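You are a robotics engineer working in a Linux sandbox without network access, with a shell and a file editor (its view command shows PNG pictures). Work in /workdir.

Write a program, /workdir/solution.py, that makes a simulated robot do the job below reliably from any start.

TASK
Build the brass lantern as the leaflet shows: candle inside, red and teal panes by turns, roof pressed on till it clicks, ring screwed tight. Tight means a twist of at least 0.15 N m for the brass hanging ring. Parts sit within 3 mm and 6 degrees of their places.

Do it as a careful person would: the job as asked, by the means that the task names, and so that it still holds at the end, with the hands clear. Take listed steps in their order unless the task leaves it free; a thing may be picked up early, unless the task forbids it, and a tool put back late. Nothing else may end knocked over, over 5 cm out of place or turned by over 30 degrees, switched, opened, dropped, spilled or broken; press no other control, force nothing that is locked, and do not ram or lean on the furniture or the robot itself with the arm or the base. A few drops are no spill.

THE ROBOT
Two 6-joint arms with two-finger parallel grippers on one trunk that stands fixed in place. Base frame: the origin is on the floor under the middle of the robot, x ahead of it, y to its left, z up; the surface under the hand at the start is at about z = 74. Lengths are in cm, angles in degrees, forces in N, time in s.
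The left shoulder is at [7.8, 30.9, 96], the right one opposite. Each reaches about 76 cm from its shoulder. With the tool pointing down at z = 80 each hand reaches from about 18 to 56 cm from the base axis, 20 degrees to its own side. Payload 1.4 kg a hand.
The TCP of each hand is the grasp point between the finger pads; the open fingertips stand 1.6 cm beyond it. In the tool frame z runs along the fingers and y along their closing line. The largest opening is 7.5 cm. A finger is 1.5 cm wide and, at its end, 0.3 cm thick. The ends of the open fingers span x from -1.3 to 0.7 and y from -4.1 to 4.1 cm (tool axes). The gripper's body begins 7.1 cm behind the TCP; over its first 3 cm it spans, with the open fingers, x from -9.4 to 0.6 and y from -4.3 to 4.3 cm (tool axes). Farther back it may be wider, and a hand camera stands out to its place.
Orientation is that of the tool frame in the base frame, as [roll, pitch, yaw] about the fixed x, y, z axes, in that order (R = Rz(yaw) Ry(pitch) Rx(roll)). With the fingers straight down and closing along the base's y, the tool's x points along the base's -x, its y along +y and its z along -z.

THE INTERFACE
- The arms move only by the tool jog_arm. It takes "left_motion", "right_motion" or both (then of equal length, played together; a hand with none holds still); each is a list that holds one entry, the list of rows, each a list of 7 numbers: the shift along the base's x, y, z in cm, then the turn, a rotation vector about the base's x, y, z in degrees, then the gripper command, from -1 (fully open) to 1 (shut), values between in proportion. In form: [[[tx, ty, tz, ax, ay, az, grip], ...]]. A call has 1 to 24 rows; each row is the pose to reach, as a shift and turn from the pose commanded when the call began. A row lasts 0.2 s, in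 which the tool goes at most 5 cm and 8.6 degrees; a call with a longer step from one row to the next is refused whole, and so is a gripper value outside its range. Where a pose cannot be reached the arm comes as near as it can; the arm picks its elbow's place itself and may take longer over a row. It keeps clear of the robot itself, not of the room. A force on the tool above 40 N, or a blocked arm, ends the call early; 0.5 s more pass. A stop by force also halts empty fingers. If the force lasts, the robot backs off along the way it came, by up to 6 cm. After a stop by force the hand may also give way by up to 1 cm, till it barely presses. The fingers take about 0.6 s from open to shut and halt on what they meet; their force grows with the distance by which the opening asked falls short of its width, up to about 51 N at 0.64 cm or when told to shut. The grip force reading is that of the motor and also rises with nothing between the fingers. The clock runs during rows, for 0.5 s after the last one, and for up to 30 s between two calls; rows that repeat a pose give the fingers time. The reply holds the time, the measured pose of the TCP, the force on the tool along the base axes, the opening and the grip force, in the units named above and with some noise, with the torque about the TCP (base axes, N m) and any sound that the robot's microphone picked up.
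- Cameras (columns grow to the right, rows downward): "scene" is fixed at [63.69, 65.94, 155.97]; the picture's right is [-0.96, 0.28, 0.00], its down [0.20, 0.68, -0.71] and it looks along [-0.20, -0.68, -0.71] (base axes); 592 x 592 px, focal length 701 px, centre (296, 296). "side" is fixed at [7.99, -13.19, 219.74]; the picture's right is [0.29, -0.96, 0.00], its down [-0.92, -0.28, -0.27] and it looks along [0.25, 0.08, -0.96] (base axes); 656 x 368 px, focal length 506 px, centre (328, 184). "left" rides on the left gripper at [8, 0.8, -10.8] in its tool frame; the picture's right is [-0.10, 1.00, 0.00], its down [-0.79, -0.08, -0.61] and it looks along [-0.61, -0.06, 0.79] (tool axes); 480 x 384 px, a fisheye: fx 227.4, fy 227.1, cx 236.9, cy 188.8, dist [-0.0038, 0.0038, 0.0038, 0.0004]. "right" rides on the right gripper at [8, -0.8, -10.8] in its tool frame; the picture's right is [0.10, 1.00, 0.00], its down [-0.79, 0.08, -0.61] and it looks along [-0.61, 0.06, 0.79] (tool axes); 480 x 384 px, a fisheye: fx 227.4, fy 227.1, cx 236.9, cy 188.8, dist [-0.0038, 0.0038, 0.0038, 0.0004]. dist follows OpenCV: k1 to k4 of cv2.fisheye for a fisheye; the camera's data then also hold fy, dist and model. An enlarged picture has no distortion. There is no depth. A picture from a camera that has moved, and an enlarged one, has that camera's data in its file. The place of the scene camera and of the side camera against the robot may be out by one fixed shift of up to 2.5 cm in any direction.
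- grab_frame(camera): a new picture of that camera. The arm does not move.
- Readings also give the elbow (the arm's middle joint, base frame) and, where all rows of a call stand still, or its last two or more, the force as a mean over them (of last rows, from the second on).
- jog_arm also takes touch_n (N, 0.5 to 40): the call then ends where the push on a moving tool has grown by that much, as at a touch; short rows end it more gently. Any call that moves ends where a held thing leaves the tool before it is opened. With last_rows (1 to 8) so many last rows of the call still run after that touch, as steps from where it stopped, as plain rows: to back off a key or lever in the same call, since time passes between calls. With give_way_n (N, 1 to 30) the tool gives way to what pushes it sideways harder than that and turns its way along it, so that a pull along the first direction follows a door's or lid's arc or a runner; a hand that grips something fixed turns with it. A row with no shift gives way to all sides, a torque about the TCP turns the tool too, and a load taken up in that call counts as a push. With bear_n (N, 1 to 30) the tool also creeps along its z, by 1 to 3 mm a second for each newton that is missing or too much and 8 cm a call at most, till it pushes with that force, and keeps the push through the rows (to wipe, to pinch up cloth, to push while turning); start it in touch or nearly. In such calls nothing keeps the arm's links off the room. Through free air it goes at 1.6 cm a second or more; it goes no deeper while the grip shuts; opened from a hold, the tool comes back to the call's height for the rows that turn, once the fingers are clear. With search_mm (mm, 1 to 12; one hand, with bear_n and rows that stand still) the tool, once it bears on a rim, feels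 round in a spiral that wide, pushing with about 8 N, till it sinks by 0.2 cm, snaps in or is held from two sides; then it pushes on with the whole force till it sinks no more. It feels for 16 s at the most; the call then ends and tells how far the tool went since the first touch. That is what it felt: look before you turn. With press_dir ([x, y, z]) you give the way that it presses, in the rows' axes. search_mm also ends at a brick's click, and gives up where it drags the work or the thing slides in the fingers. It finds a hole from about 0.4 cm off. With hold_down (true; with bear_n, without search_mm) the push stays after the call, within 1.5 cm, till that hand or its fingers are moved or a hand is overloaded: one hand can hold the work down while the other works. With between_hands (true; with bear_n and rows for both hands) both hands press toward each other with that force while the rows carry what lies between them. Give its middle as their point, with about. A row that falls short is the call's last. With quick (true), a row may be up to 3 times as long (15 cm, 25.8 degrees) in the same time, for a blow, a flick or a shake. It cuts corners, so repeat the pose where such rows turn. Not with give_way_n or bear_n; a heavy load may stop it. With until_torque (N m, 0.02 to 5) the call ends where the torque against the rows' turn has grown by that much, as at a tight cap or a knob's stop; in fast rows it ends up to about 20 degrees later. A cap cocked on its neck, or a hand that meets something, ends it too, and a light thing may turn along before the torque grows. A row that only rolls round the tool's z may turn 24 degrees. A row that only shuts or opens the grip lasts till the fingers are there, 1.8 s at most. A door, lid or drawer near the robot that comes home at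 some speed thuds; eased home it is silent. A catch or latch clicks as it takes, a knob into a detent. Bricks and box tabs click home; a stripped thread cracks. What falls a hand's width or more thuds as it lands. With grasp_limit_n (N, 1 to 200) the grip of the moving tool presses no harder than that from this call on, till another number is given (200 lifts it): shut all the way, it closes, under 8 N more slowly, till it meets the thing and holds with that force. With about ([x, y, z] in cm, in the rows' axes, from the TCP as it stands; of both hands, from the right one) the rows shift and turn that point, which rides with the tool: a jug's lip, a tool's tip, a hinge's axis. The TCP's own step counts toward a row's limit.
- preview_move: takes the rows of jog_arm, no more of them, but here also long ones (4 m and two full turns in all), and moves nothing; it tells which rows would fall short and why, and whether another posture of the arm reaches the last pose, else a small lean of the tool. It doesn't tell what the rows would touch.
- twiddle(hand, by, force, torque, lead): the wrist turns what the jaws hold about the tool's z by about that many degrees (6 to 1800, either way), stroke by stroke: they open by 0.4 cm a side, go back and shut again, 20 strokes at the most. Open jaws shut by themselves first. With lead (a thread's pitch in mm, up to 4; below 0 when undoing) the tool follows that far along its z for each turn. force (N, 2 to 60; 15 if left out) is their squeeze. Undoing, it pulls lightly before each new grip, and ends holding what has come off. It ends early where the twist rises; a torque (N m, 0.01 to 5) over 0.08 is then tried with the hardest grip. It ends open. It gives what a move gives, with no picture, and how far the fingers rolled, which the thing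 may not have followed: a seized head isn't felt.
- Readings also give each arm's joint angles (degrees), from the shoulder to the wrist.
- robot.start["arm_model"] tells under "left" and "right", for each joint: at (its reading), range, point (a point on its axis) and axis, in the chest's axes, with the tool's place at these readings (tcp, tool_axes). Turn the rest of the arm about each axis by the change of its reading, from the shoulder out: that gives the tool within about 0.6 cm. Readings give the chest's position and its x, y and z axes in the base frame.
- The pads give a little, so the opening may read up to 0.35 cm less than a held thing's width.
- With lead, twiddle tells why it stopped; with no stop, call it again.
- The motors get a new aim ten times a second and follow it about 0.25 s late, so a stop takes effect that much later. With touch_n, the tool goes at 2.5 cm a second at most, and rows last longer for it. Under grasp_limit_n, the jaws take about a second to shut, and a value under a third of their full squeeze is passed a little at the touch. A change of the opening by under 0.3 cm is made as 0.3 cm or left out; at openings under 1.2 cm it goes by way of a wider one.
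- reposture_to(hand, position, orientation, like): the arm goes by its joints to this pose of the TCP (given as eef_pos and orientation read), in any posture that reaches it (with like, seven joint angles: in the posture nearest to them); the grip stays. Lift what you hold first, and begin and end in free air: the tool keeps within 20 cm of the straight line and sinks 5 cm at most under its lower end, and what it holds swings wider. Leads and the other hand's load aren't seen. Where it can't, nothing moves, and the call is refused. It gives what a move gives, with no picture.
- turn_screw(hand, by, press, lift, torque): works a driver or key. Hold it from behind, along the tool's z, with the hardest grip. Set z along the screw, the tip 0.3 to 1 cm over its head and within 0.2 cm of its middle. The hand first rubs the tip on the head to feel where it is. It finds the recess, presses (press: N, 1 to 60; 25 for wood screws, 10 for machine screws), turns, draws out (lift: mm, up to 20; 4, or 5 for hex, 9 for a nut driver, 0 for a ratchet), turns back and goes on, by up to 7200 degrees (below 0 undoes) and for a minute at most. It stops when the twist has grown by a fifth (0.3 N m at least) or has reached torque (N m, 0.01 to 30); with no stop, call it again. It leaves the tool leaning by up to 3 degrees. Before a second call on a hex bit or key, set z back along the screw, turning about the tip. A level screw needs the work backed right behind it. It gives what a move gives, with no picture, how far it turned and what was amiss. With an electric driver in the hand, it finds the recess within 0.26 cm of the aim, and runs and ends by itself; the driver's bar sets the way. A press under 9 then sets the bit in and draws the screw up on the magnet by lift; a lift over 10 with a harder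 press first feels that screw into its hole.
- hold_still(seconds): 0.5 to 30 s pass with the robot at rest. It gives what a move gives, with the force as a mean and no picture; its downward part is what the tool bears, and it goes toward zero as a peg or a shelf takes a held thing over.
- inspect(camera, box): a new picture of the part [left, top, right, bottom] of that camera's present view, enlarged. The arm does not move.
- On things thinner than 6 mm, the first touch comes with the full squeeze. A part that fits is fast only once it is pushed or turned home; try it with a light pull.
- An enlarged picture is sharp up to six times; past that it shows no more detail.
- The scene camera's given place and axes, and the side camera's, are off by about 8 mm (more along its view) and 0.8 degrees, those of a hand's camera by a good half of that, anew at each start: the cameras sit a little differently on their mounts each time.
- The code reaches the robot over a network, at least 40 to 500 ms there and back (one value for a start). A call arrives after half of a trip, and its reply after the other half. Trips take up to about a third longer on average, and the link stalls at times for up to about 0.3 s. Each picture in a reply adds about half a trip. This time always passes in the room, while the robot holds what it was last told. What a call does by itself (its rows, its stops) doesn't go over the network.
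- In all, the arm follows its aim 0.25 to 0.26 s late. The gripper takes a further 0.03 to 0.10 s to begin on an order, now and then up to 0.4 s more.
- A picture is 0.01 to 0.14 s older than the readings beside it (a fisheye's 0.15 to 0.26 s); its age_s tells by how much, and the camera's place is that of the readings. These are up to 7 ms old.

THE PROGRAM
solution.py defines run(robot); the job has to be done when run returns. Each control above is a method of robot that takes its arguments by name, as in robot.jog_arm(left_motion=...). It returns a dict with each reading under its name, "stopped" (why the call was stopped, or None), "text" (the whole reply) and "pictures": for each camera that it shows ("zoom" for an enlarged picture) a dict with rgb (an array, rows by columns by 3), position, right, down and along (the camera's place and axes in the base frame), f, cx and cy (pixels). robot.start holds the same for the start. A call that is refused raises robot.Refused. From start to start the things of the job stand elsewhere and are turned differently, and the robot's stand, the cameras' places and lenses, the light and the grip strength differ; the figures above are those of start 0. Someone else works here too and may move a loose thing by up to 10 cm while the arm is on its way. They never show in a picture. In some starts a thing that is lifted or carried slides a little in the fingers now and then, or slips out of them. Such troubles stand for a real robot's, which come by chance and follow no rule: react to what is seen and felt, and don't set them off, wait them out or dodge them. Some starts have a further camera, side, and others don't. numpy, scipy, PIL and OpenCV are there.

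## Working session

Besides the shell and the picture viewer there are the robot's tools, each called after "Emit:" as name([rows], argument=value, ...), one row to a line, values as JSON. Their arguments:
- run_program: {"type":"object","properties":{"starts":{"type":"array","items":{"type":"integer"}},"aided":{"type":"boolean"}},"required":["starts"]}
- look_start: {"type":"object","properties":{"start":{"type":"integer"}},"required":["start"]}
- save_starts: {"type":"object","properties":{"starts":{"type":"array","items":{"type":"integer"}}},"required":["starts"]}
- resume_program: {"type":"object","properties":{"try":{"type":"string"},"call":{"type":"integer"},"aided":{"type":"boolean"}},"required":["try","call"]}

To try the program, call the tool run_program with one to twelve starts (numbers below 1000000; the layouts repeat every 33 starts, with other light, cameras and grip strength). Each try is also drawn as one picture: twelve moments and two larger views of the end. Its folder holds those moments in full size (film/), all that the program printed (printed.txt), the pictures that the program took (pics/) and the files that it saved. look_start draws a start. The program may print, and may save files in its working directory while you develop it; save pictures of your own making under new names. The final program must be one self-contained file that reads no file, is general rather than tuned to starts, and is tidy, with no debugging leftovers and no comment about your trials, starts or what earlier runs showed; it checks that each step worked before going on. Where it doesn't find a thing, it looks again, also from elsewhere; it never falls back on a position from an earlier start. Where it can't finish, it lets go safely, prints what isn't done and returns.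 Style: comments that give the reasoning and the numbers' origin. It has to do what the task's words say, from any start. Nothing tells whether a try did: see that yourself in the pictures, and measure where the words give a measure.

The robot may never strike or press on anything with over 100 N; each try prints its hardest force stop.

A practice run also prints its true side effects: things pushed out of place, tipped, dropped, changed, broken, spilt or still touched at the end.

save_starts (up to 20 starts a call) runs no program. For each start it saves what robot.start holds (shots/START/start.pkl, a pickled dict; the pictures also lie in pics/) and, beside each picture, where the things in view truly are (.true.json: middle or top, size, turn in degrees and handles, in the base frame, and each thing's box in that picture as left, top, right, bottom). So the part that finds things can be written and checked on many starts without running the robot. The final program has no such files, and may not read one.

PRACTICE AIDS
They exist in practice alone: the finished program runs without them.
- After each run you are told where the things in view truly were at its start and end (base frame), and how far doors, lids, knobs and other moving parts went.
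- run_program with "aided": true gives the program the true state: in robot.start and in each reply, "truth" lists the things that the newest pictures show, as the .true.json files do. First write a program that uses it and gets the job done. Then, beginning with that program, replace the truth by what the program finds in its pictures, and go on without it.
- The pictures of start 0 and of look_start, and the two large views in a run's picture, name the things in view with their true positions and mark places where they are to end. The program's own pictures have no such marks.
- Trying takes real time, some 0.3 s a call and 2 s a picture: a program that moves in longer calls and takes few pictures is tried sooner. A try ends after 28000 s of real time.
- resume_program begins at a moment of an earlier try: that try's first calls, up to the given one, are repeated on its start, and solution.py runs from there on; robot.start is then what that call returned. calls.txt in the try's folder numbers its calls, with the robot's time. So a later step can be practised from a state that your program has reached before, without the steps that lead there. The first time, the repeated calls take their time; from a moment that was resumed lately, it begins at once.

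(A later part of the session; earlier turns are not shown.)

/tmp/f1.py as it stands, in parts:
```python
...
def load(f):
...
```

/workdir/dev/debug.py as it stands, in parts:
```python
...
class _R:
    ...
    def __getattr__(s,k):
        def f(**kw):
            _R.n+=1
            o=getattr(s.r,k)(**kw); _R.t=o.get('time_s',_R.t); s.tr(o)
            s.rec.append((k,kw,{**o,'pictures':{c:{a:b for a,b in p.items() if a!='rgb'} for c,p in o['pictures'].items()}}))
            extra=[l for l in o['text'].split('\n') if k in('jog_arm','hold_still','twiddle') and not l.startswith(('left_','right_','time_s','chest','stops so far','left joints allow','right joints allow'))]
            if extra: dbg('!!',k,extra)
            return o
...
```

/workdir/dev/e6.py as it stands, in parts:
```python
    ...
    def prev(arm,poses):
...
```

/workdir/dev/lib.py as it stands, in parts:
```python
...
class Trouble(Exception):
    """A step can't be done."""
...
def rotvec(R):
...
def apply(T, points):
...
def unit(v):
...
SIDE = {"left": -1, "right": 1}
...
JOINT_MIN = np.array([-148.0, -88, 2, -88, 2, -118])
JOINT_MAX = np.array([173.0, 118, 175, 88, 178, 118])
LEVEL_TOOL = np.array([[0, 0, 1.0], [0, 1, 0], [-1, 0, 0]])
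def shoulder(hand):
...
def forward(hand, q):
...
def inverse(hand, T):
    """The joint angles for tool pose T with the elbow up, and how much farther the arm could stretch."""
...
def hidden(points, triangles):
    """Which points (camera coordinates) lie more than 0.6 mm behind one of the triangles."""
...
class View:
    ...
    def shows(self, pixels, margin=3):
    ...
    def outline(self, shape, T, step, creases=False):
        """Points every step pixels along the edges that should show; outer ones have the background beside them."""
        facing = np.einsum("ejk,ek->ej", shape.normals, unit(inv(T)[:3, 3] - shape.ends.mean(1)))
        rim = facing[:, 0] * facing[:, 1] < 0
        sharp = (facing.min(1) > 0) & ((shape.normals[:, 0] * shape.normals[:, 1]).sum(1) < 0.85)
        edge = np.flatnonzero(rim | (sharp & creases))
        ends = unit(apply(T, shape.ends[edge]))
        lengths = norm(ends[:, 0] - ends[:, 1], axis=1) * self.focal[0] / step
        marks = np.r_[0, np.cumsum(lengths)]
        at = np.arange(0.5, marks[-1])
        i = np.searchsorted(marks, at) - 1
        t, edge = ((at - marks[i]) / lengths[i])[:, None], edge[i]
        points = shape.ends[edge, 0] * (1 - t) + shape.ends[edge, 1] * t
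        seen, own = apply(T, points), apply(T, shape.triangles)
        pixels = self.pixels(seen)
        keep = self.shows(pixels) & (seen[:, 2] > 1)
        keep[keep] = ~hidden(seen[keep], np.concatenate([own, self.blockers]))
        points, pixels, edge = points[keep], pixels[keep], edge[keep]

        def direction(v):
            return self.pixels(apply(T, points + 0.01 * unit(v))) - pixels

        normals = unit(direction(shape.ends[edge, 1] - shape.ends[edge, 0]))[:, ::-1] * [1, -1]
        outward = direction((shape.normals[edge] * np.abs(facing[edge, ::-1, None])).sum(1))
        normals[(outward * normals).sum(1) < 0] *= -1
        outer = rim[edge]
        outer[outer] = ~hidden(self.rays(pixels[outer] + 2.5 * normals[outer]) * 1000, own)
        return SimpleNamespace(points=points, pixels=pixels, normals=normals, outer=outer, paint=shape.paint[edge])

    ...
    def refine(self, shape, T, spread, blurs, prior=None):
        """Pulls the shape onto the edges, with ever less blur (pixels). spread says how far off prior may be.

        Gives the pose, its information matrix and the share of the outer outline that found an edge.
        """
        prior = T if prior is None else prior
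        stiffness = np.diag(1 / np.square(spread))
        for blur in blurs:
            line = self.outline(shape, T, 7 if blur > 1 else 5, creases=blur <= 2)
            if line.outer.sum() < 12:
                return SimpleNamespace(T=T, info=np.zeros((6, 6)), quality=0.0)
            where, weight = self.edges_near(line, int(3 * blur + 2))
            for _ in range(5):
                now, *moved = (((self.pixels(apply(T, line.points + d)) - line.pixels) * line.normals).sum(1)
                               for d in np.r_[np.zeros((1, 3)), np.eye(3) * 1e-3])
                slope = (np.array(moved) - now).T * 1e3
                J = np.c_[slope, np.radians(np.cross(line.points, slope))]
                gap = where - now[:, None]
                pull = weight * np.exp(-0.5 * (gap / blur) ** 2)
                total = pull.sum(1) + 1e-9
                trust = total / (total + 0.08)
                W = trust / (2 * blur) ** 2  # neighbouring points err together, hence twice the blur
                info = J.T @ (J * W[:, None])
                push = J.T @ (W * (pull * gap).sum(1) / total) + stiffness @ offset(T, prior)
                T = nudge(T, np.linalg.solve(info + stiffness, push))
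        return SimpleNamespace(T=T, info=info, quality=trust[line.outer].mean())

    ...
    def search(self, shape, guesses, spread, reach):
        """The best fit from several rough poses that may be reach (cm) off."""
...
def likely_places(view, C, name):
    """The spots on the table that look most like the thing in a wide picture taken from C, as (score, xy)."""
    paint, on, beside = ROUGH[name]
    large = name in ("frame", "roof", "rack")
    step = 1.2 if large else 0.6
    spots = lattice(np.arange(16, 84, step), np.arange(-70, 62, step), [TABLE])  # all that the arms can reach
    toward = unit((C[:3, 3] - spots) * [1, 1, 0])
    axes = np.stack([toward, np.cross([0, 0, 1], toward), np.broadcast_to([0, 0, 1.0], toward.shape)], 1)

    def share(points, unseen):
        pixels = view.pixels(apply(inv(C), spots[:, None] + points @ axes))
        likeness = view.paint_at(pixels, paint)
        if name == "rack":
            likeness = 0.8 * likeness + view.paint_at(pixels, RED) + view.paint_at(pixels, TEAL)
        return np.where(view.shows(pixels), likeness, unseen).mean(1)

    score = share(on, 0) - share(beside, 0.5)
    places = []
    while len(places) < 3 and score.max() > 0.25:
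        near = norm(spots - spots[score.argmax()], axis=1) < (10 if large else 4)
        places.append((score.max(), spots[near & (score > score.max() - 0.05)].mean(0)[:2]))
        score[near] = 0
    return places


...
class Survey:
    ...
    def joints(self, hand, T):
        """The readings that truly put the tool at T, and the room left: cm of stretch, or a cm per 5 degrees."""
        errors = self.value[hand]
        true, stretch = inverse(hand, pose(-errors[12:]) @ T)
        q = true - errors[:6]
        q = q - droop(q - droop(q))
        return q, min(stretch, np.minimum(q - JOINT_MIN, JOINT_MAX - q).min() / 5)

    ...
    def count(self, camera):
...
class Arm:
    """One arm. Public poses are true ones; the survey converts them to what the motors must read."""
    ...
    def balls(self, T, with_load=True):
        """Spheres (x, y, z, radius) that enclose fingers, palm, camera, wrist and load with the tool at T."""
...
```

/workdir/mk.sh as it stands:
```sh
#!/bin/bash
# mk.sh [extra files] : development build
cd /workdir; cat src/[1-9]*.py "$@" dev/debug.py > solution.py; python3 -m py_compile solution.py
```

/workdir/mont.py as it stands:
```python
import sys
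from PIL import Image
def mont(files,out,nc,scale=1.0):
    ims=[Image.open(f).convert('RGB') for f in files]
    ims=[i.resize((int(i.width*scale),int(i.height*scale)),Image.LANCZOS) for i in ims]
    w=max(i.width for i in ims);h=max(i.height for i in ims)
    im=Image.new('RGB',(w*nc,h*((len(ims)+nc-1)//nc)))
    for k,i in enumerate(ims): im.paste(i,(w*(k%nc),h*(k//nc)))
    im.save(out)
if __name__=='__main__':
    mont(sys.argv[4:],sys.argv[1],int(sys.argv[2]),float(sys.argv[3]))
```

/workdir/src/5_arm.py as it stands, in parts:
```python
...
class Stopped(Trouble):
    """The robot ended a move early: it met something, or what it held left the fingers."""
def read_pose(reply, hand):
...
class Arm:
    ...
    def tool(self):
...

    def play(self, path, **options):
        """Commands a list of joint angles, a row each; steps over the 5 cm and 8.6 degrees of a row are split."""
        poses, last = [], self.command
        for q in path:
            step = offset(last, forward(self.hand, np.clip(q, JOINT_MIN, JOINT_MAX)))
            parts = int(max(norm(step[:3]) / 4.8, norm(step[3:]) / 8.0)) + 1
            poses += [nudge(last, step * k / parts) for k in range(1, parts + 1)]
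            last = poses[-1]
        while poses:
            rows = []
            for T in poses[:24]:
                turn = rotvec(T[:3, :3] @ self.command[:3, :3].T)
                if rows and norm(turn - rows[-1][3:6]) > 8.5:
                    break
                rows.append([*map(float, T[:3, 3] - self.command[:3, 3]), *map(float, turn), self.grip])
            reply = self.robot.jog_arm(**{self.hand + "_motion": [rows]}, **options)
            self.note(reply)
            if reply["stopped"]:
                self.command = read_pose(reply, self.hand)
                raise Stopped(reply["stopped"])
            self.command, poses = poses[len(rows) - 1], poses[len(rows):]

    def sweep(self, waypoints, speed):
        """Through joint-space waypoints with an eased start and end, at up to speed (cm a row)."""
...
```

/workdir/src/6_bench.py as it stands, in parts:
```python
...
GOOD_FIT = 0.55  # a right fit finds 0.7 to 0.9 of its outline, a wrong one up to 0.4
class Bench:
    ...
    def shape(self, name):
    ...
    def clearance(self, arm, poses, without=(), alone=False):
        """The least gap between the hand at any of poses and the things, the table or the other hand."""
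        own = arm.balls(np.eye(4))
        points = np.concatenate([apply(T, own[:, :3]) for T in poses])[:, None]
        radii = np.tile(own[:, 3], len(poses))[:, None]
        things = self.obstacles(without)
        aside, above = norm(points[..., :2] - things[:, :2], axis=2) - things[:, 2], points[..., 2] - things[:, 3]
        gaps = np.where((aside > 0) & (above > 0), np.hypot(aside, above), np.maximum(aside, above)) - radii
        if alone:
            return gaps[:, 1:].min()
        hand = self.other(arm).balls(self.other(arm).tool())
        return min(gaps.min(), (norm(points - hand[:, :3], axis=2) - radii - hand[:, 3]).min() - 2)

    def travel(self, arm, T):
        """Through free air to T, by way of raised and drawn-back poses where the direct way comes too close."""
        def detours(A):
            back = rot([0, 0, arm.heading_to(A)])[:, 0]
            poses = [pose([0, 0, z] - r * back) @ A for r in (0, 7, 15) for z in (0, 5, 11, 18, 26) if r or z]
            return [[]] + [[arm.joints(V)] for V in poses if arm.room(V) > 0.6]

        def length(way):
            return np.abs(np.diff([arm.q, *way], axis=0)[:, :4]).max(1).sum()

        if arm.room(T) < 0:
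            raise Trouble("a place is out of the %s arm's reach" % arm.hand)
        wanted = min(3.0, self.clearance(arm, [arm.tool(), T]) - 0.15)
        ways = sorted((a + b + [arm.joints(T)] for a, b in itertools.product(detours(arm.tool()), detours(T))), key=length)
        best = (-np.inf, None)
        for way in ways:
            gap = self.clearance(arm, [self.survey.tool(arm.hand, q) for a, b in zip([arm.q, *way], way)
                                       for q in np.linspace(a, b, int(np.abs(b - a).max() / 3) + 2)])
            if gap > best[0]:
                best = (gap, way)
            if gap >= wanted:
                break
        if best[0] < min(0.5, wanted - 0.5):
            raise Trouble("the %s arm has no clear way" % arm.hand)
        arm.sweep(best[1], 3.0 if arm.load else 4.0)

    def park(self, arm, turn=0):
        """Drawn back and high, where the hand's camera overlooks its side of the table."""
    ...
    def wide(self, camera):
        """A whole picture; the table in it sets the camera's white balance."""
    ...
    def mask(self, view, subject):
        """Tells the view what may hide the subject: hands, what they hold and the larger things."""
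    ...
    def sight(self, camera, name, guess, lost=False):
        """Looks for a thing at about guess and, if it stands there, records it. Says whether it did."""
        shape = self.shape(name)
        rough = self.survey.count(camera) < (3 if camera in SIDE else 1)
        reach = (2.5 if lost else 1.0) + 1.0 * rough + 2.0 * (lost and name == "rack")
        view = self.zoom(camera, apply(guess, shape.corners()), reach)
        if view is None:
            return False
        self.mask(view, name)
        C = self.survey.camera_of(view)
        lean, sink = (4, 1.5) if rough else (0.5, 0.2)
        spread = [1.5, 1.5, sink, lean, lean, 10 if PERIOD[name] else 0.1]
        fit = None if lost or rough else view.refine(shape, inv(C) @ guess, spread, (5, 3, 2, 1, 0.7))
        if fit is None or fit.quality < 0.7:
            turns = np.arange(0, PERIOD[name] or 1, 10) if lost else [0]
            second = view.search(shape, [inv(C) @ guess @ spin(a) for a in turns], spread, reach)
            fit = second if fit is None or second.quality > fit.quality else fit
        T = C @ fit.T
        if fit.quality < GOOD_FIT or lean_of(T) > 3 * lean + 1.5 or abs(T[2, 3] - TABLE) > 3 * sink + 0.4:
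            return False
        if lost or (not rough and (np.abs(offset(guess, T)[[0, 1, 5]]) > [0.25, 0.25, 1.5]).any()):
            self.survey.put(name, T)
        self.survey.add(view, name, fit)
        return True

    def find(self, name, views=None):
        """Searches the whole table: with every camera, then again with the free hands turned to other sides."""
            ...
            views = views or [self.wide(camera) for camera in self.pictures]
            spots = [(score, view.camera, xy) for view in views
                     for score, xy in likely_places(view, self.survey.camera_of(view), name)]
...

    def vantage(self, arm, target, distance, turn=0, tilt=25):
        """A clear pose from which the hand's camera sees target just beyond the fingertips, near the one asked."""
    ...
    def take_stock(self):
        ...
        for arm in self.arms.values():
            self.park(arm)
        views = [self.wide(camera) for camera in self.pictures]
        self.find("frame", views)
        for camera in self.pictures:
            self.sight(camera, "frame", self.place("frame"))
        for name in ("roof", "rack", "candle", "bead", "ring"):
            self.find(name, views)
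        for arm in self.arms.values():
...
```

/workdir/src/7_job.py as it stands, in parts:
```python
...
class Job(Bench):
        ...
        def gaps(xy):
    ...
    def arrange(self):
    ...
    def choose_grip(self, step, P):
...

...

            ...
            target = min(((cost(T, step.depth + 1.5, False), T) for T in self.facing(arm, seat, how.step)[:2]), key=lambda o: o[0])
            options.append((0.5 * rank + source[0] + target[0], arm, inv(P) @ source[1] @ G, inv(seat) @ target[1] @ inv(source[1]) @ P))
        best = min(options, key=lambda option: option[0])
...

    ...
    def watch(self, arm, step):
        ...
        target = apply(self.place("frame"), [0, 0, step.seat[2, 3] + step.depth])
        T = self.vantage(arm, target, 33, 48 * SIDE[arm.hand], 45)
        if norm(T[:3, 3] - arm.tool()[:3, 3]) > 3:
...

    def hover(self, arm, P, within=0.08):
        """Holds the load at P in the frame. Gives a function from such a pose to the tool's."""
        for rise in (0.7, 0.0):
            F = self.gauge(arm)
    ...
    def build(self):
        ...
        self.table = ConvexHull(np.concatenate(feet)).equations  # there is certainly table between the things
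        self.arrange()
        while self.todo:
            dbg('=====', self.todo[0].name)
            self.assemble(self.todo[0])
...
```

View /tmp/m.png

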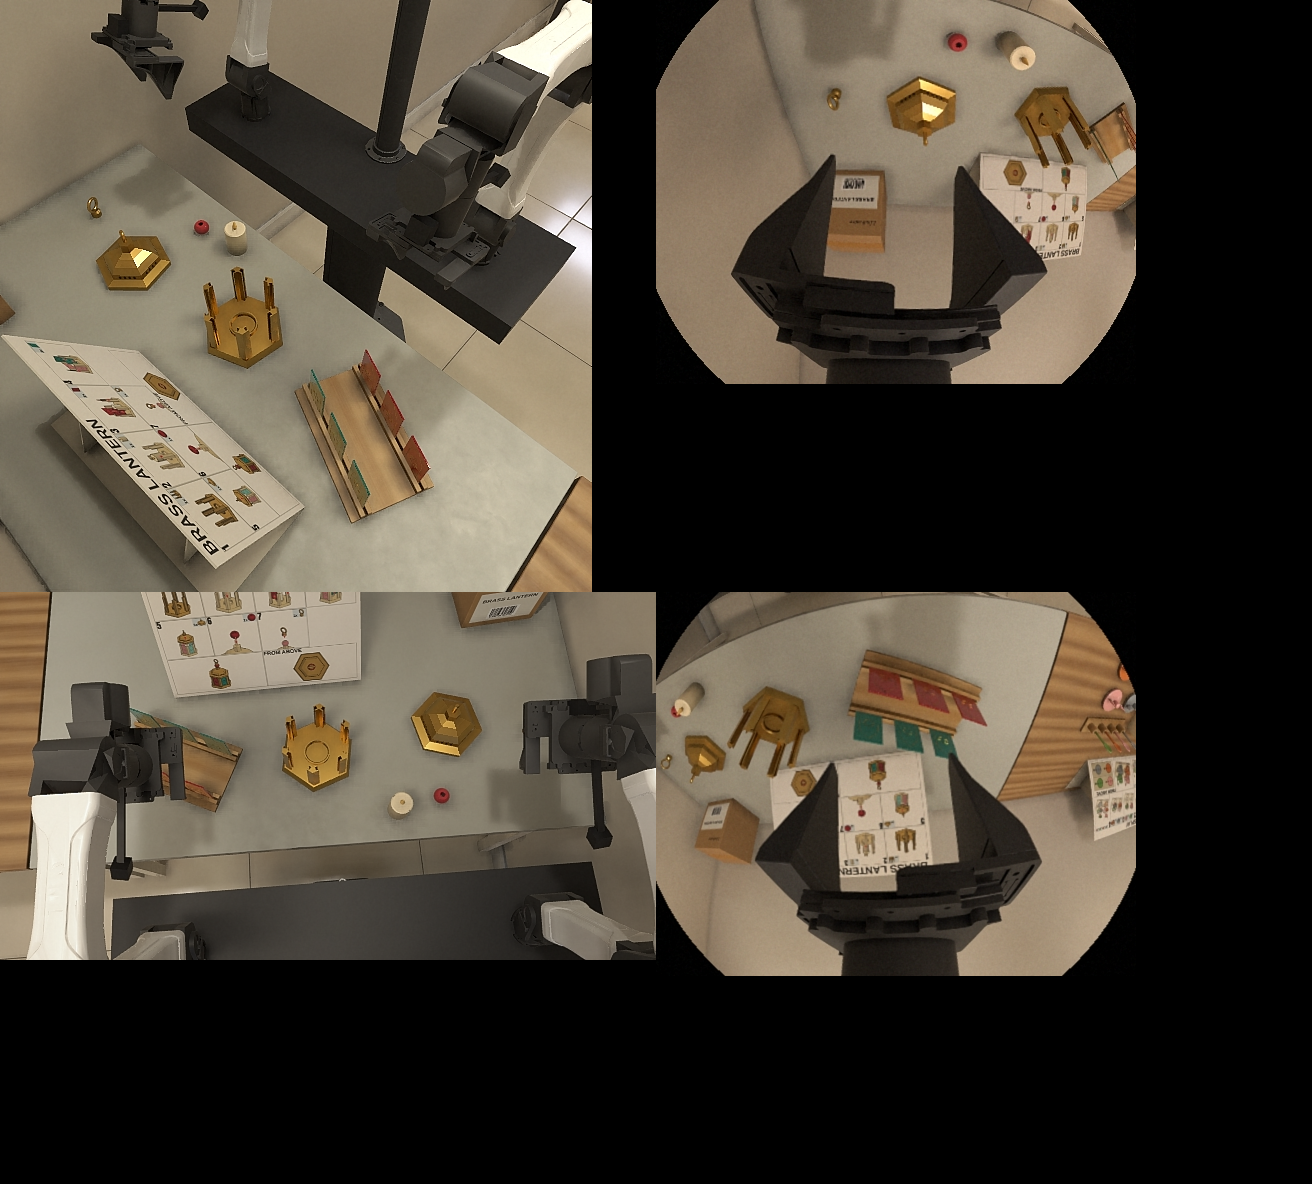

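```bash
cd /workdir && r=runs/008_start8/fit; python3 mont.py /tmp/m.png 5 0.4 $r/001[6-9].jpg $r/002[0-3].jpg $r/0030.jpg $r/0044.jpg; python3 - <<'E'
import pickle,sys,re
sys.path.insert(0,'dev')
from lib import *
np.set_printoptions(precision=1,suppress=True,linewidth=200)
out=pickle.load(open('runs/009_start2/prev.pkl','rb'))
a=Arm.__new__(Arm); a.opening=7.5; a.load=None
g=[]
for kind,Ts,text,R in out:
    m=re.search(r'\(row (\d+): ([^;]*); short by ([\d.]+)',text)
    if not m: continue
    k=int(m[1])-1; T=Ts[k].copy()
    if k==0: continue
    T[:3,3]+=float(m[3])*unit(Ts[k-1][:3,3]-T[:3,3])
    if 'other arm' in m[2]:
        A,B=a.balls(T),a.balls(R); d=norm(A[:,None,:3]-B[:,:3],axis=2)-A[:,3:]-B[:,3]; i=np.unravel_index(d.argmin(),d.shape)
        g.append('%.1f(%d,%d)'%(d.min(),*i))
    else: print(kind,m[2][-18:],T[:3,3],'cam',apply(T,[8,.8,-10.8]),'wr',apply(T,[-4.4,0,-19]),inverse('left',T)[0])
print(*sorted(g))
E
```

```text
body t the robot's body [24.2 36.1 77. ] cam [18.7 24.5 80.9] wr [21.3 28.9 94.9] [ -0.8  -0.  165.8  -1.8 123.2  62.4]
body t the robot's body [28.6 33.5 77. ] cam [17.4 41.  77.4] wr [18.1 39.7 92.2] [-32.5  11.8 170.4 -32.5  45.8 -50. ]
body t the robot's body [21.4  2.6 84. ] cam [12.  11.6 87.4] wr [ 14.9   8.1 101.6] [ 66.3  -0.6 145.8  -1.  106.   20.9]
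body t the robot's body [27.8 31.5 92. ] cam [15.3 27.3 94.8] wr [ 19.2  28.  109.2] [  5.5 -39.8 150.5  31.3 107.7  21.2]
body t the robot's body [20.6  5.2 84. ] cam [10.6 12.6 89. ] wr [ 15.4   8.6 102.5] [ 64.6  -2.1 143.3  11.2 106.   27.8]
body t the robot's body [21.3 28.2 84. ] cam [11.2 34.1 90.7] wr [ 18.1  29.8 103.2] [  2.8 -34.6 161.3  31.5  80.9 -21.5]
body t the robot's body [22.7 20.9 77. ] cam [19.6 29.4 87. ] wr [23.8 18.6 96.3] [ 32.9   9.4 149.5  16.5  87.1 -31.6]
body t the robot's body [20.7 39.7 77. ] cam [11.7 37.7 86.9] wr [22.9 40.3 96.4] [-31.3   6.7 152.8  14.3  88.5 -14.1]
body t the robot's body [23.6 42.9 77. ] cam [11.4 48.7 77.4] wr [12.2 47.5 92.2] [-64.6  14.6 157.4   3.6  38.3 -84.4]
body t the robot's body [21.6 38.1 84. ] cam [15.9 27.2 89.6] wr [ 19.5  33.2 102.8] [-17.1 -27.7 159.1  28.7 111.3  45.2]
body t the robot's body [23.2 35.3 77. ] cam [18.5 25.7 85.2] wr [22.8 34.4 96.5] [-16.4   0.8 158.9  10.2 102.5  50.6]
body t the robot's body [27.  25.1 92. ] cam [14.7 30.5 91.4] wr [ 14.6  29.6 106.3] [  5.6 -59.8 163.7  21.1  78.2  -8.1]
body t the robot's body [25.7 32.7 77. ] cam [17.8 43.4 78.9] wr [19.  40.7 93.5] [-33.7   8.2 161.1   4.7  44.8 -81.6]
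body t the robot's body [32.5 26.5 84. ] cam [19.1 27.5 85.1] wr [21.1 26.7 99.9] [ 11.2 -17.7 166.7 -17.1  97.5   6.7]
body t the robot's body [19.6 22.7 77. ] cam [11.4 20.4 87.4] wr [22.9 24.  96.2] [ 19.4   4.2 156.4  17.4  91.7  40.3]
body t the robot's body [32.4 39.4 77. ] cam [19.  38.  77.9] wr [20.9 37.5 92.6] [-25.   18.2 169.7 -56.7  78.2 -10.2]
body t the robot's body [23.2 18.8 77. ] cam [22.5 31.9 80.3] wr [22.2 27.4 94.5] [ 14.1   3.5 163.7  -3.2  53.8 -64.2]
body t the robot's body [24.6 38.4 77. ] cam [14.8 44.7 83.8] wr [21.6 40.  96.2] [-30.2   3.5 157.    7.1  70.6 -56.5]
body t the robot's body [24.9 20.9 92. ] cam [13.4 27.7 90.8] wr [ 12.5  27.2 105.7] [ 23.8 -67.2 166.3  22.4  87.4  -1.6]
body t the robot's body [23.1 38.5 92. ] cam [12.7 33.9 99.3] wr [ 20.8  37.3 111.3] [-26.2 -27.7 139.   48.   90.5   1.3]
body t the robot's body [25.  36.3 92. ] cam [14.  28.6 91.1] wr [ 14.3  27.8 105.9] [  5.5 -60.  163.   28.6 125.9  27.5]
body t the robot's body [31.4 15.6 77. ] cam [19.2 12.1 81.5] wr [24.9 13.3 95.3] [ 38.9  16.6 143.6   0.6 118.3  53.7]
body t the robot's body [15.  10.8 92. ] cam [12.9 24.1 92.2] wr [ 12.3  22.9 107.1] [ 53.1 -55.2 160.5  24.9  70.9 -15.5]
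body t the robot's body [29.  40.7 77. ] cam [19.2 33.2 82.4] wr [24.8 37.  95.7] [-21.6   7.4 157.3 -13.1  99.5  17. ]
body t the robot's body [31.4 31.1 77. ] cam [19.2 36.2 79.5] wr [22.3 34.3 94. ] [-11.9   8.8 167.5 -34.5  69.4 -24.1]
body t the robot's body [31.4 19.7 77. ] cam [19.2 25.3 78.4] wr [21.1 23.7 93.1] [ 22.5  15.3 170.  -52.7  91.    0.9]
body t the robot's body [28.  26.7 77. ] cam [19.  36.7 78.2] wr [19.9 34.7 92.9] [-12.8   8.1 171.8 -31.1  50.8 -46.2]
-0.2(3,13) -0.2(6,10) -0.4(9,12) -0.6(9,5) -0.7(7,5) -0.8(9,10) -1.0(7,9) -1.1(7,11) -1.1(8,10) -1.2(3,15) -1.2(7,7) -1.2(9,13) -1.3(6,10) -1.3(9,13) -1.8(7,10) -1.9(9,11) -1.9(9,12) -1.9(9,13) -2.5(9,13) -2.8(8,12) -2.8(9,9) -3.0(7,11) 0.0(8,11) 0.1(3,15) 0.1(9,12) 0.2(9,4) 0.4(9,12) 0.7(9,12) 0.8(8,10) 0.9(9,5) 1.0(3,15) 1.1(9,11) 1.2(3,13) 1.6(9,10) 1.6(9,11) 1.7(7,10) 2.2(9,11) 2.9(9,11) 3.0(9,10) 3.1(8,11) 3.6(3,13) 4.2(3,13) 4.3(3,13) 4.4(7,10) 4.7(8,11) 5.0(3,13) 5.8(7,10)
```

View /tmp/m.png

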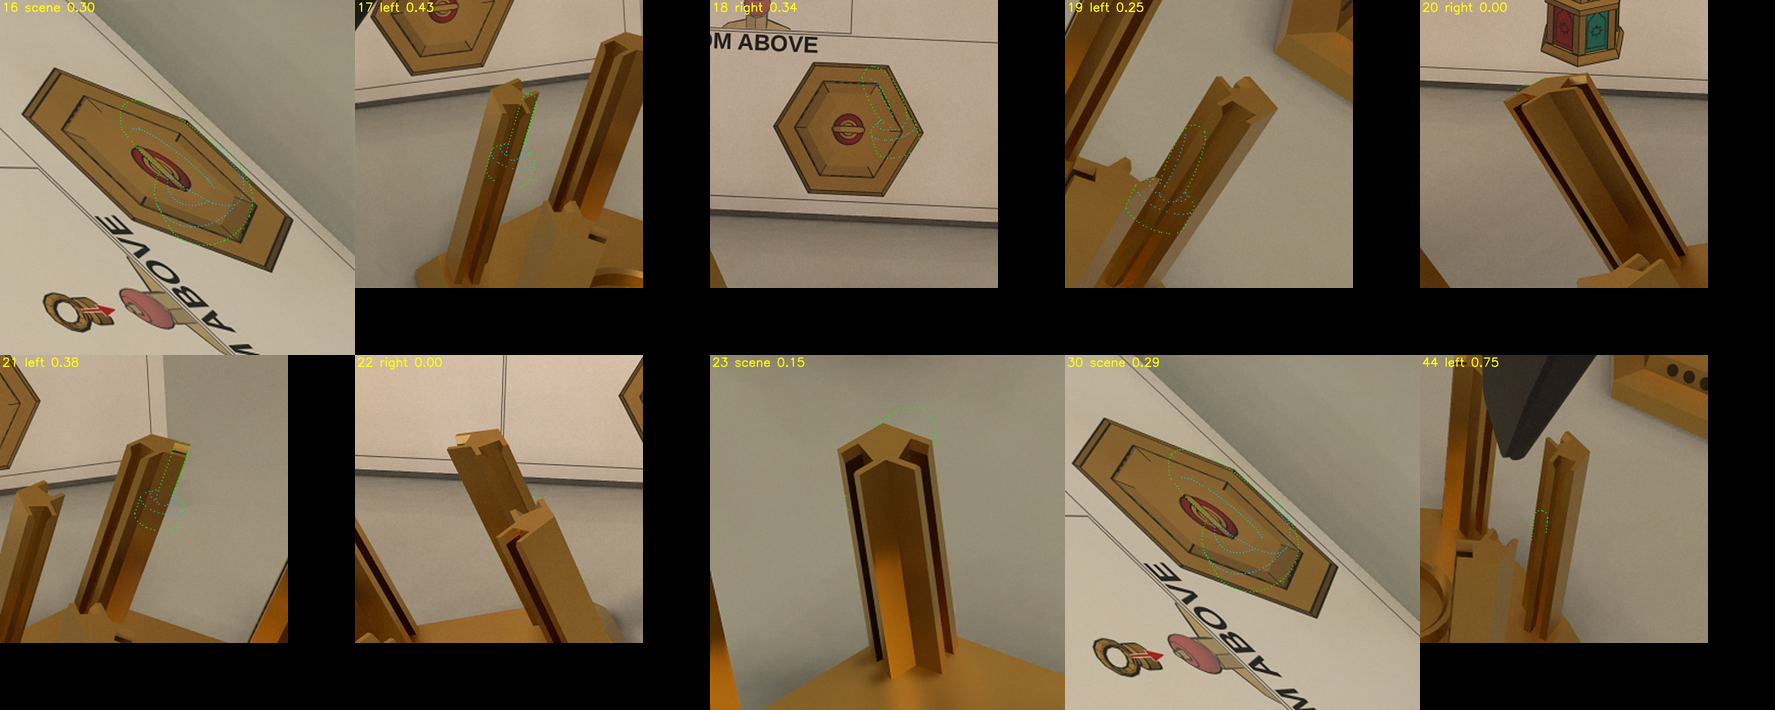

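```bash
cd /workdir && cat > ed.py <<'E'
def sub(f,*pairs):
    import glob
    p,=glob.glob('/workdir/src/%s*.py'%f) if isinstance(f,int) else [f]; s=open(p).read()
    for a,b in zip(pairs[::2],pairs[1::2]):
        assert s.count(a)==1,(s.count(a),a)
        s=s.replace(a,b)
    open(p,'w').write(s)
E
python3 - <<'E'
from ed import sub
sub(3,'''        keep[keep] = ~hidden(seen[keep], np.concatenate([own, self.blockers]))
''','''        keep[keep] = ~hidden(seen[keep], own)
        whole = keep.sum() + 0.6 * (~self.shows(pixels)).sum()
        keep[keep] = ~hidden(seen[keep], self.blockers)
''',
'''        return SimpleNamespace(points=points, pixels=pixels, normals=normals, outer=outer, paint=shape.paint[edge])''',
'''        return SimpleNamespace(points=points, pixels=pixels, normals=normals, outer=outer, paint=shape.paint[edge],
                               visible=len(points) / max(whole, 1))''',
'''        Gives the pose, its information matrix and the share of the outer outline that found an edge.''',
'''        Gives the pose, its information matrix, the share of the outline in view and how much of that found an edge.''',
'info=np.zeros((6, 6)), quality=0.0)','info=np.zeros((6, 6)), visible=0.0, quality=0.0)',
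'info=info, quality=trust','info=info, visible=line.visible, quality=trust',
'''    places = []
    while len(places) < 3 and''','''    score[score > 0.2] *= ~hidden(apply(inv(C), spots[score > 0.2] + on.mean(0) * [0, 0, 1]), view.blockers)
    places = []
    while len(places) < 6 and''')
sub(1,"JOINT_MAX = np.array([173.0, 118, 175,","JOINT_MAX = np.array([173.0, 118, 165,")
sub(4,'''        return q, min(stretch, np.minimum(q - JOINT_MIN, JOINT_MAX - q).min() / 5)''',
'''        # The robot keeps a hand's camera ahead of its trunk, or above it and off the shoulder (found by previews).
        eye = apply(T, self.mounts[hand][:3, 3])
        body = max(eye[0] - 20.5, min(eye[2] - 93, norm((eye - shoulder(hand))[:2]) - 10.5))
        return q, min(stretch, body, np.minimum(q - JOINT_MIN, JOINT_MAX - q).min() / 5)''')
sub(5,'''            rows = []
            for T in poses[:24]:
                turn = rotvec(T[:3, :3] @ self.command[:3, :3].T)
                if rows and norm(turn - rows[-1][3:6]) > 8.5:
                    break
                rows.append([*map(float, T[:3, 3] - self.command[:3, 3]), *map(float, turn), self.grip])
''','''            rows = []
            for row in map(self.row, poses[:24]):
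                if rows and norm(np.subtract(row, rows[-1])[3:6]) > 8.5:
                    break
                rows.append(row)
''','''            if reply["stopped"]:
                self.command = read_pose(reply, self.hand)
                raise Stopped(reply["stopped"])''','''            if reply["stopped"] or "out of reach" in reply["text"]:
                self.command = read_pose(reply, self.hand)
                raise Stopped(reply["stopped"] or "the %s arm fell short" % self.hand)''',
'''    def play(self, path,''','''    def row(self, T):
        turn = rotvec(T[:3, :3] @ self.command[:3, :3].T)
        return [*map(float, T[:3, 3] - self.command[:3, 3]), *map(float, turn), self.grip]

    def objection(self, path):
        """Why the robot wouldn't follow a list of joint angles, or None."""
        rows = [self.row(forward(self.hand, q)) for q in path[::-(len(path) // 24 + 1)][::-1]]
        text = self.robot.preview_move(**{self.hand + "_motion": [rows]})["text"]
        return text if "fall short" in text else None

    def play(self, path,''')
sub(6,"- radii - hand[:, 3]).min() - 2)","- radii - hand[:, 3]).min() - 4)",
'''        best = (-np.inf, None)
        for way in ways:
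            gap = self.clearance(arm, [self.survey.tool(arm.hand, q) for a, b in zip([arm.q, *way], way)
                                       for q in np.linspace(a, b, int(np.abs(b - a).max() / 3) + 2)])
            if gap > best[0]:
                best = (gap, way)
            if gap >= wanted:
                break
        if best[0] < min(0.5, wanted - 0.5):
            raise Trouble("the %s arm has no clear way" % arm.hand)
        arm.sweep(best[1], 3.0 if arm.load else 4.0)
''','''        gaps, previews = {}, 0
        for needed, (i, way) in itertools.product((wanted, min(1.2, wanted - 0.5), min(0.3, wanted - 1)), enumerate(ways)):
            path = [q for a, b in zip([arm.q, *way], way) for q in np.linspace(a, b, int(np.abs(b - a).max() / 3) + 2)]
            if i not in gaps:
                gaps[i] = self.clearance(arm, [self.survey.tool(arm.hand, q) for q in path])
            if gaps[i] >= needed and previews < 12:
                if not arm.objection(path):
                    return arm.sweep(way, 3.0 if arm.load else 4.0)
                gaps[i], previews = -np.inf, previews + 1
        raise Trouble("the %s arm has no clear way" % arm.hand)
''',
'''        if fit.quality < GOOD_FIT or lean_of''','''        if fit.visible < (0.55 if lost else 0.3):
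            return False
        if fit.quality < GOOD_FIT or lean_of''',
'''            spots = [(score, view.camera, xy)''','''            for view in views:
                self.mask(view, name)
            spots = [(score, view.camera, xy)''',
'''        for name in ("roof", "rack", "candle", "bead", "ring"):
            self.find(name, views)''','''        for name in ("roof", "rack", "candle"):
            self.find(name, views)''',
'''            self.park(arm)

''','''            self.park(arm)
        views = [self.wide(camera) for camera in self.pictures]
        for name in ("bead", "ring"):
            self.find(name, views)

''')
sub(7,"options.append((0.5 * rank + source[0]",'options.append((0.5 * rank + 4 * ((arm.hand == "left") != ("pane" in step.name)) + source[0]',
"self.vantage(arm, target, 33, 48 * SIDE[arm.hand], 45)","self.vantage(arm, target, 39, 48 * SIDE[arm.hand], 45)",
'''        for rise in (0.7, 0.0):''','''        for rise in (0.0,):''',"def hover(self, arm, P, within=0.08)","def hover(self, arm, P, within=0.11)",
"        self.arrange()\n        while","        self.arrange()\n        self.todo = self.todo[globals().get('SKIP', 0):]\n        while")
sub('dev/debug.py',"if k in('jog_arm','hold_still','twiddle') and not l.startswith((","if k in('jog_arm','hold_still','twiddle','preview_move') and not l.startswith(('every row',")
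E
echo "SKIP=7" > /tmp/x.py; ./mk.sh /tmp/x.py
```

```text
(no output)
```

Emit:
run_program(starts=[8,9,2], aided=true)

```text
start 8: the program ran to its end; ended at 159 s after 138 calls; force stops 0; side effects: none; picture: runs/010_start8/film.png
truly, at the start (base frame, cm): brass lantern frame middle [44.2, 5.0, 79.6], turned 110.0 degrees; short battery candle middle [30.9, -11.1, 78.3], turned 29.0 degrees; red glass pane middle [43.8, 44.4, 79.4], turned -115.0 degrees; teal glass pane middle [52.9, 40.2, 79.4], turned -115.0 degrees; red glass pane middle [40.5, 37.1, 79.4], turned -115.0 degrees; teal glass pane middle [49.6, 33.0, 79.4], turned -115.0 degrees; red glass pane middle [37.1, 29.9, 79.4], turned -115.0 degrees; teal glass pane middle [46.2, 25.7, 79.4], turned -115.0 degrees; red glass bead middle [32.9, -20.4, 75.2], turned -17.0 degrees; brass lantern roof middle [49.1, -23.8, 79.3], turned 133.0 degrees; brass hanging ring middle [46.3, -41.5, 76.6], turned 27.0 degrees; pane rack middle [45.0, 35.0, 75.1], turned -115.0 degrees
truly, at the end (base frame, cm): brass lantern frame middle [44.1, 5.3, 79.6], turned 115.0 degrees; short battery candle middle [30.9, -11.1, 78.3], turned 29.0 degrees; red glass pane middle [43.8, 44.4, 79.4], turned -115.0 degrees; teal glass pane middle [52.9, 40.2, 79.4], turned -115.0 degrees; red glass pane middle [40.5, 37.1, 79.4], turned -115.0 degrees; teal glass pane middle [49.6, 33.0, 79.4], turned -115.0 degrees; red glass pane middle [37.1, 29.9, 79.4], turned -115.0 degrees; teal glass pane middle [46.2, 25.7, 79.4], turned -115.0 degrees; red glass bead middle [32.9, -20.4, 75.2], turned -17.0 degrees; brass lantern roof middle [44.1, 5.3, 89.9], turned 175.0 degrees; brass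 hanging ring middle [46.3, -41.5, 76.6], turned 27.0 degrees; pane rack middle [45.0, 35.0, 75.1], turned -115.0 degrees
ne 1327, in run
    Job(robot).build()
    ~~~~~~~~~~~~~~~~^^
  File "solution.py", line 1322, in build
    self.assemble(self.todo[0])
    ~~~~~~~~~~~~~^^^^^^^^^^^^^^
  File "solution.py", line 1293, in assemble
    arm, seat = self.pick(step)
                ~~~~~~~~~^^^^^^
  File "solution.py", line 1177, in pick
    raise Trouble("the %s has gone" % name)
<run_path>.Trouble: the bead has gone

start 9: the program ran to its end; ended at 165 s after 139 calls; force stops 0; side effects: fanous bead is still touched; picture: runs/010_start9/film.png
truly, at the start (base frame, cm): brass lantern frame middle [41.2, -3.1, 79.6], turned 13.0 degrees; short battery candle middle [47.9, -34.9, 78.3], turned 93.0 degrees; red glass pane middle [35.8, 33.7, 79.4], turned -108.0 degrees; teal glass pane middle [45.3, 30.5, 79.4], turned -108.0 degrees; red glass pane middle [33.3, 26.1, 79.4], turned -108.0 degrees; teal glass pane middle [42.8, 22.9, 79.4], turned -108.0 degrees; red glass pane middle [30.8, 18.5, 79.4], turned -108.0 degrees; teal glass pane middle [40.3, 15.3, 79.4], turned -108.0 degrees; red glass bead middle [35.1, -24.1, 75.2], turned -117.0 degrees; brass lantern roof middle [62.3, -24.7, 79.3], turned 25.0 degrees; brass hanging ring middle [40.6, -38.1, 76.6], turned 160.0 degrees; pane rack middle [38.0, 24.5, 75.1], turned -108.0 degrees; lantern leaflet middle [73.5, 8.6, 87.3], turned -85.0 degrees
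truly, at the end (base frame, cm): brass lantern frame middle [41.3, -3.0, 79.6], turned -11.0 degrees; short battery candle middle [47.9, -34.9, 78.3], turned 93.0 degrees; red glass pane middle [35.8, 33.7, 79.4], turned -108.0 degrees; teal glass pane middle [45.3, 30.5, 79.4], turned -108.0 degrees; red glass pane middle [33.3, 26.1, 79.4], turned -108.0 degrees; teal glass pane middle [42.8, 22.9, 79.4], turned -108.0 degrees; red glass pane middle [30.8, 18.5, 79.4], turned -108.0 degrees; teal glass pane middle [40.3, 15.3, 79.4], turned -108.0 degrees; red glass bead middle [34.8, -24.2, 78.8], turned -117.0 degrees; brass lantern roof middle [41.3, -3.0, 89.9], turned 49.0 degrees; brass hanging ring middle [40.6, -38.1, 76.6], turned 160.0 degrees; pane rack middle [38.0, 24.5, 75.1], turned -108.0 degrees
o[0])
    ~~~~~~~~~~~~~^^^^^^^^^^^^^^
  File "solution.py", line 1293, in assemble
    arm, seat = self.pick(step)
                ~~~~~~~~~^^^^^^
  File "solution.py", line 1187, in pick
    self.check_load(arm)
    ~~~~~~~~~~~~~~~^^^^^
  File "solution.py", line 1193, in check_load
    raise Trouble("the %s has left the fingers" % arm.load.name)
<run_path>.Trouble: the bead has left the fingers

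start 2: the program ran to its end; ended at 147 s after 112 calls; force stops 0; side effects: fanous roof is still touched; picture: runs/010_start2/film.png
truly, at the start (base frame, cm): brass lantern frame middle [55.9, -2.7, 79.6], turned 117.0 degrees; short battery candle middle [47.4, -17.2, 78.3], turned 179.0 degrees; red glass pane middle [43.8, 37.2, 79.4], turned -99.0 degrees; teal glass pane middle [53.7, 35.7, 79.4], turned -99.0 degrees; red glass pane middle [42.6, 29.3, 79.4], turned -99.0 degrees; teal glass pane middle [52.5, 27.8, 79.4], turned -99.0 degrees; red glass pane middle [41.4, 21.4, 79.4], turned -99.0 degrees; teal glass pane middle [51.3, 19.9, 79.4], turned -99.0 degrees; red glass bead middle [43.7, -28.2, 75.2], turned 33.0 degrees; brass lantern roof middle [71.3, -33.6, 79.3], turned 105.0 degrees; brass hanging ring middle [51.5, -27.3, 76.6], turned -140.0 degrees; pane rack middle [47.5, 28.5, 75.1], turned -99.0 degrees
truly, at the end (base frame, cm): brass lantern frame middle [45.4, 1.3, 79.6], turned 114.0 degrees; short battery candle middle [47.4, -17.2, 78.3], turned 179.0 degrees; red glass pane middle [43.8, 37.2, 79.4], turned -99.0 degrees; teal glass pane middle [53.7, 35.7, 79.4], turned -99.0 degrees; red glass pane middle [42.6, 29.3, 79.4], turned -99.0 degrees; teal glass pane middle [52.5, 27.8, 79.4], turned -99.0 degrees; red glass pane middle [41.4, 21.4, 79.4], turned -99.0 degrees; teal glass pane middle [51.3, 19.9, 79.4], turned -99.0 degrees; red glass bead middle [43.7, -28.2, 75.2], turned 33.0 degrees; brass lantern roof middle [45.5, 1.3, 90.0], turned 174.0 degrees; brass hanging ring middle [51.5, -27.3, 76.6], turned -140.0 degrees; pane rack middle [47.5, 28.5, 75.1], turned -99.0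 degrees; lantern leaflet middle [80.0, 2.7, 87.3], turned -88.0 degrees
ints(nudge(start, step * s)) + (1 - s) * lag + s * lead for s in shares])
    ~~~~~~~~~^^^^^^^^^^^^^^^^^^^^^^^^^^^^^^^^^^^^^^^^^^^^^^^^^^^^^^^^^^^^^^^^^^^^^^^^^^^^^^^^^^
  File "solution.py", line 723, in play
    raise Stopped(reply["stopped"] or "the %s arm fell short" % self.hand)
<run_path>.Stopped: stopped in row 5 (right hand): the arm was blocked; the commanded pose is now the measured one
```

```bash
cd /workdir; for s in 8 9 2; do sed -n '/===== roof/,$p' runs/010_start$s/log.txt | cut -c1-190 | grep -v "^ " | grep -v locate; done
```

```text
[90 95s] ===== roof
[90 95s] grip right 25.0 4.65
[95 103s]   seen right roof q 0.87 miss 1.64 [ 48.26 -23.75  13.22] [-0.84  0.05  0.22]
[103 113s] shut 2.56 [ 0.03  0.05  0.21 -0.03  0.28  0.02]
[109 121s]   gauge left [-0.47 -0.31  0.16 -0.54  0.28 -0.38] [0.04 0.04 0.04 0.16 0.14 0.16]
[110 121s]   gauge right [-0.11 -0.22 -0.05 -0.39  0.57 -0.33] [0.06 0.05 0.08 0.24 0.33 0.23]
[117 130s]  hover [ 0.02  0.02 -0.25  0.2   0.15  0.21] room 3.34 lag [ 0.02 -1.3  -0.08 -0.67 -0.17  0.06]
[118 132s]  roof 4 [ 0.17 -0.    0.25  0.03 -0.45  0.13] [ 0.06 -1.11  0.02 -0.54  0.01  0.16] [1.8 1.2 0.7]
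[119 133s]  roof 8 [ 0.13  0.08  0.18  0.04 -0.75  0.13] [ 0.    0.97 -0.42  1.94  0.2   0.09] [3.  1.3 2.8]
[120 135s]  roof 12 [ 0.05  0.1   0.07  0.03 -0.55  0.13] [-0.03  2.33  0.41  3.45  0.28  0.09] [2.  0.5 5.5]
[121 136s]  roof 16 [-0.    0.14 -0.04  0.11 -0.25  0.07] [-0.05  3.44  1.68  4.55  0.39  0.03] [1.3 2.1 9.3]
[122 137s]  roof 20 [-0.11  0.17 -0.18  0.28  0.15  0.05] [-0.02  4.5   3.02  5.42  0.6   0.01] [ 1.2  0.4 13.2]
[123 139s]  roof 24 [-0.23  0.11 -0.29  0.36  0.55 -0.01] [0.06 5.59 4.32 6.18 0.76 0.04] [-0.2 -0.3 15.3]
[124 140s]  roof 28 [-0.3   0.23 -0.4   0.44  0.85  0.13] [-0.04  6.74  5.46  7.05  0.94  0.07] [-0.5  0.2 19.8]
[125 142s] !! jog_arm ['heard: snap']
[129 148s]   seen left frame q 0.84 miss 2.22 [43.34  5.43 -5.13] [-0.76  0.13 -0.13]
[129 148s] ===== bead
[129 148s] grip right 30.0 25.15
[134 155s]   seen right bead q 0.68 miss 1.34 [ 32.3  -20.43  -0.47] [-0.6  -0.03 -0.  ]
[138 159s] Traceback (most recent call last):
<run_path>.Trouble: the bead has gone

[138 159s] real 236.81 cpu 14.74
[86 93s] ===== roof
[86 93s] grip right 35.0 19.41
[91 102s]   seen right roof q 0.88 miss 1.6 [ 62.78 -24.35  25.13] [0.48 0.35 0.13]
[98 112s] shut 2.55 [ 0.15  0.07  0.06 -0.22  0.24  0.1 ]
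[104 119s]   gauge left [-0.1  -0.21 -0.08 -0.37  0.09 -0.03] [0.04 0.04 0.04 0.15 0.15 0.16]
[105 119s]   gauge right [-0.19 -0.28 -0.11 -0.22  0.12 -0.04] [0.04 0.03 0.07 0.18 0.28 0.21]
[112 128s]  hover [ 0.06  0.05 -0.17  0.03 -0.06 -0.11] room 10.96 lag [ 0.05 -0.69 -0.33 -0.79 -0.25 -0.07]
[113 130s]  roof 4 [-0.02  0.06  0.25 -0.32 -0.25 -0.04] [-0.16 -0.15 -0.61 -0.72 -0.6  -0.14] [ 0.1 -0.4 -0.6]
[114 131s]  roof 8 [-0.1  -0.03  0.09 -0.3   0.15 -0.14] [-0.08  0.7   0.61  0.87 -0.3  -0.16] [-0.3 -0.9  2.1]
[115 132s]  roof 12 [-0.16 -0.11 -0.   -0.32  0.05 -0.14] [ 0.06  2.    1.12  3.1   0.18 -0.09] [1.2 0.6 7.5]
[116 134s]  roof 16 [-0.23 -0.13 -0.06 -0.4   0.16 -0.1 ] [ 0.05  3.2   1.93  5.02  0.5  -0.04] [ 2.2  1.4 10.1]
[117 135s]  roof 20 [-0.33 -0.2  -0.16 -0.47  0.56 -0.16] [ 0.08  4.14  3.14  6.46  0.7  -0.02] [ 0.4  0.5 13.3]
[118 137s]  roof 24 [-0.46 -0.28 -0.23 -0.55  0.76 -0.23] [0.15 5.32 3.95 8.08 0.94 0.03] [-0.4  0.7 17.6]
[119 138s] !! jog_arm ['heard: snap']
[119 138s]  roof 28 [-0.72 -0.28 -0.52 -0.54  1.35 -0.24] [0.16 6.28 4.73 9.58 1.16 0.07] [-0.8 -0.6 19.6]
[124 145s]   seen left frame q 0.86 miss 2.37 [ 41.57  -2.7  -10.82] [0.27 0.3  0.18]
[124 145s] ===== bead
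[124 145s] grip right 30.0 3.24
[129 151s]   seen right bead q 0.59 miss 2.76 [ 35.61 -24.19   0.37] [ 0.51 -0.09  0.  ]
[137 162s] shut 3.25 [-0.12 -0.02  0.07 -0.06 -0.34 -0.07]
[139 164s] Traceback (most recent call last):
<run_path>.Trouble: the bead has left the fingers

[139 164s] real 240.77 cpu 14.7
[85 102s] ===== roof
[85 102s] grip right 50.0 -11.8
[90 113s]   seen right roof q 0.88 miss 2.47 [ 71.56 -34.65  44.23] [ 0.26 -1.05 -0.77]
[97 124s] shut 2.56 [0.19 0.01 0.05 0.19 0.22 0.06]
[104 134s]   gauge left [-0.22 -0.1  -0.1   0.01  0.16 -0.18] [0.05 0.03 0.04 0.12 0.17 0.15]
[105 134s]   gauge right [-0.31 -0.04 -0.13  0.01  0.05 -0.33] [0.04 0.04 0.09 0.25 0.27 0.32]
[106 137s]  hover [-0.06  0.03 -0.09 -0.07  0.17 -0.16] room 12.21 lag [-0.06 -0.26 -0.31 -1.6  -0.69 -0.06]
[107 138s]  roof 4 [ 0.01 -0.03  0.17 -0.2   0.01  0.01] [-0.08 -0.03 -0.32 -1.62 -0.73 -0.04] [ 0.7 -0.3  0. ]
[108 140s]  roof 8 [-0.07  0.03  0.03 -0.09  0.01 -0.11] [-0.    1.3   0.55  2.   -0.18 -0.09] [-0.8 -0.8  4.9]
[109 142s]  roof 12 [-0.05  0.14 -0.11  0.23  0.05 -0.05] [-0.04  2.52  1.72  5.2   0.42 -0.1 ] [-0.4 -0.7  6.7]
[110 143s]  roof 16 [-0.18  0.23 -0.24  0.49  0.2  -0.15] [ 0.04  3.83  2.76  8.38  0.93 -0.05] [ 1.5 -0.8 11.1]
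[111 145s]  roof 20 [-0.27  0.43 -0.45  1.02  0.29 -0.22] [ 0.11  5.08  3.82 11.32  1.51 -0.06] [ 1.   1.1 14.6]
[112 147s] !! jog_arm ['stopped in row 5 (right hand): the arm was blocked; the commanded pose is now the measured one']
[112 147s] Traceback (most recent call last):
<run_path>.Stopped: stopped in row 5 (right hand): the arm was blocked; the commanded pose is now the measured one

[112 147s] real 203.97 cpu 11.36
```

```bash
cd /workdir && grep -h "locate.*\(bead\|roof\)" runs/010_start[89]/log.txt | head -20; python3 mont.py /tmp/m.png 3 0.7 runs/010_start8/fit/013[48].jpg runs/010_start9/fit/01{29,3?}.jpg runs/010_start8/fit/0129.jpg
```

```text
[99 106s]    locate right roof 0.78 [-0.03 -0.16 -0.07 -0.14  0.11 -0.1 ]
[105 115s]    locate right roof 0.65 [ 0.4   0.19 -0.15  0.37  0.81  0.3 ]
[108 121s]    locate right roof 0.57 [ 0.04  0.04 -0.01  0.27 -1.11 -0.13]
[109 121s]    locate left roof 0.74 [-0.3  -0.   -0.1  -0.1   0.07 -0.53]
[110 121s]    locate right roof 0.59 [ 0.   -0.   -0.01  0.01  0.1  -0.08]
[138 159s]    locate right bead 0.53 [-0.11  0.11 -0.06 -0.35 -0.27  0.  ]
[95 106s]    locate right roof 0.85 [-0.15 -0.16 -0.13 -0.    0.12 -0.26]
[100 114s]    locate right roof 0.85 [-0.01  0.08 -0.02 -0.08  0.08 -0.01]
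[103 119s]    locate right roof 0.76 [ 0.01 -0.02 -0.02  0.06  0.09  0.04]
[104 119s]    locate left roof 0.75 [ 0.12  0.02 -0.39 -0.07 -0.08 -0.02]
[105 119s]    locate right roof 0.78 [ 0.    0.   -0.   -0.01 -0.01 -0.01]
[133 155s]    locate right bead 0.61 [-0.21  0.13  0.02 -0.37  0.61  0.  ]
[139 164s]    locate right bead 0.35 [ 0.23  0.1  -0.35 -0.61  6.83 -0.48]
```

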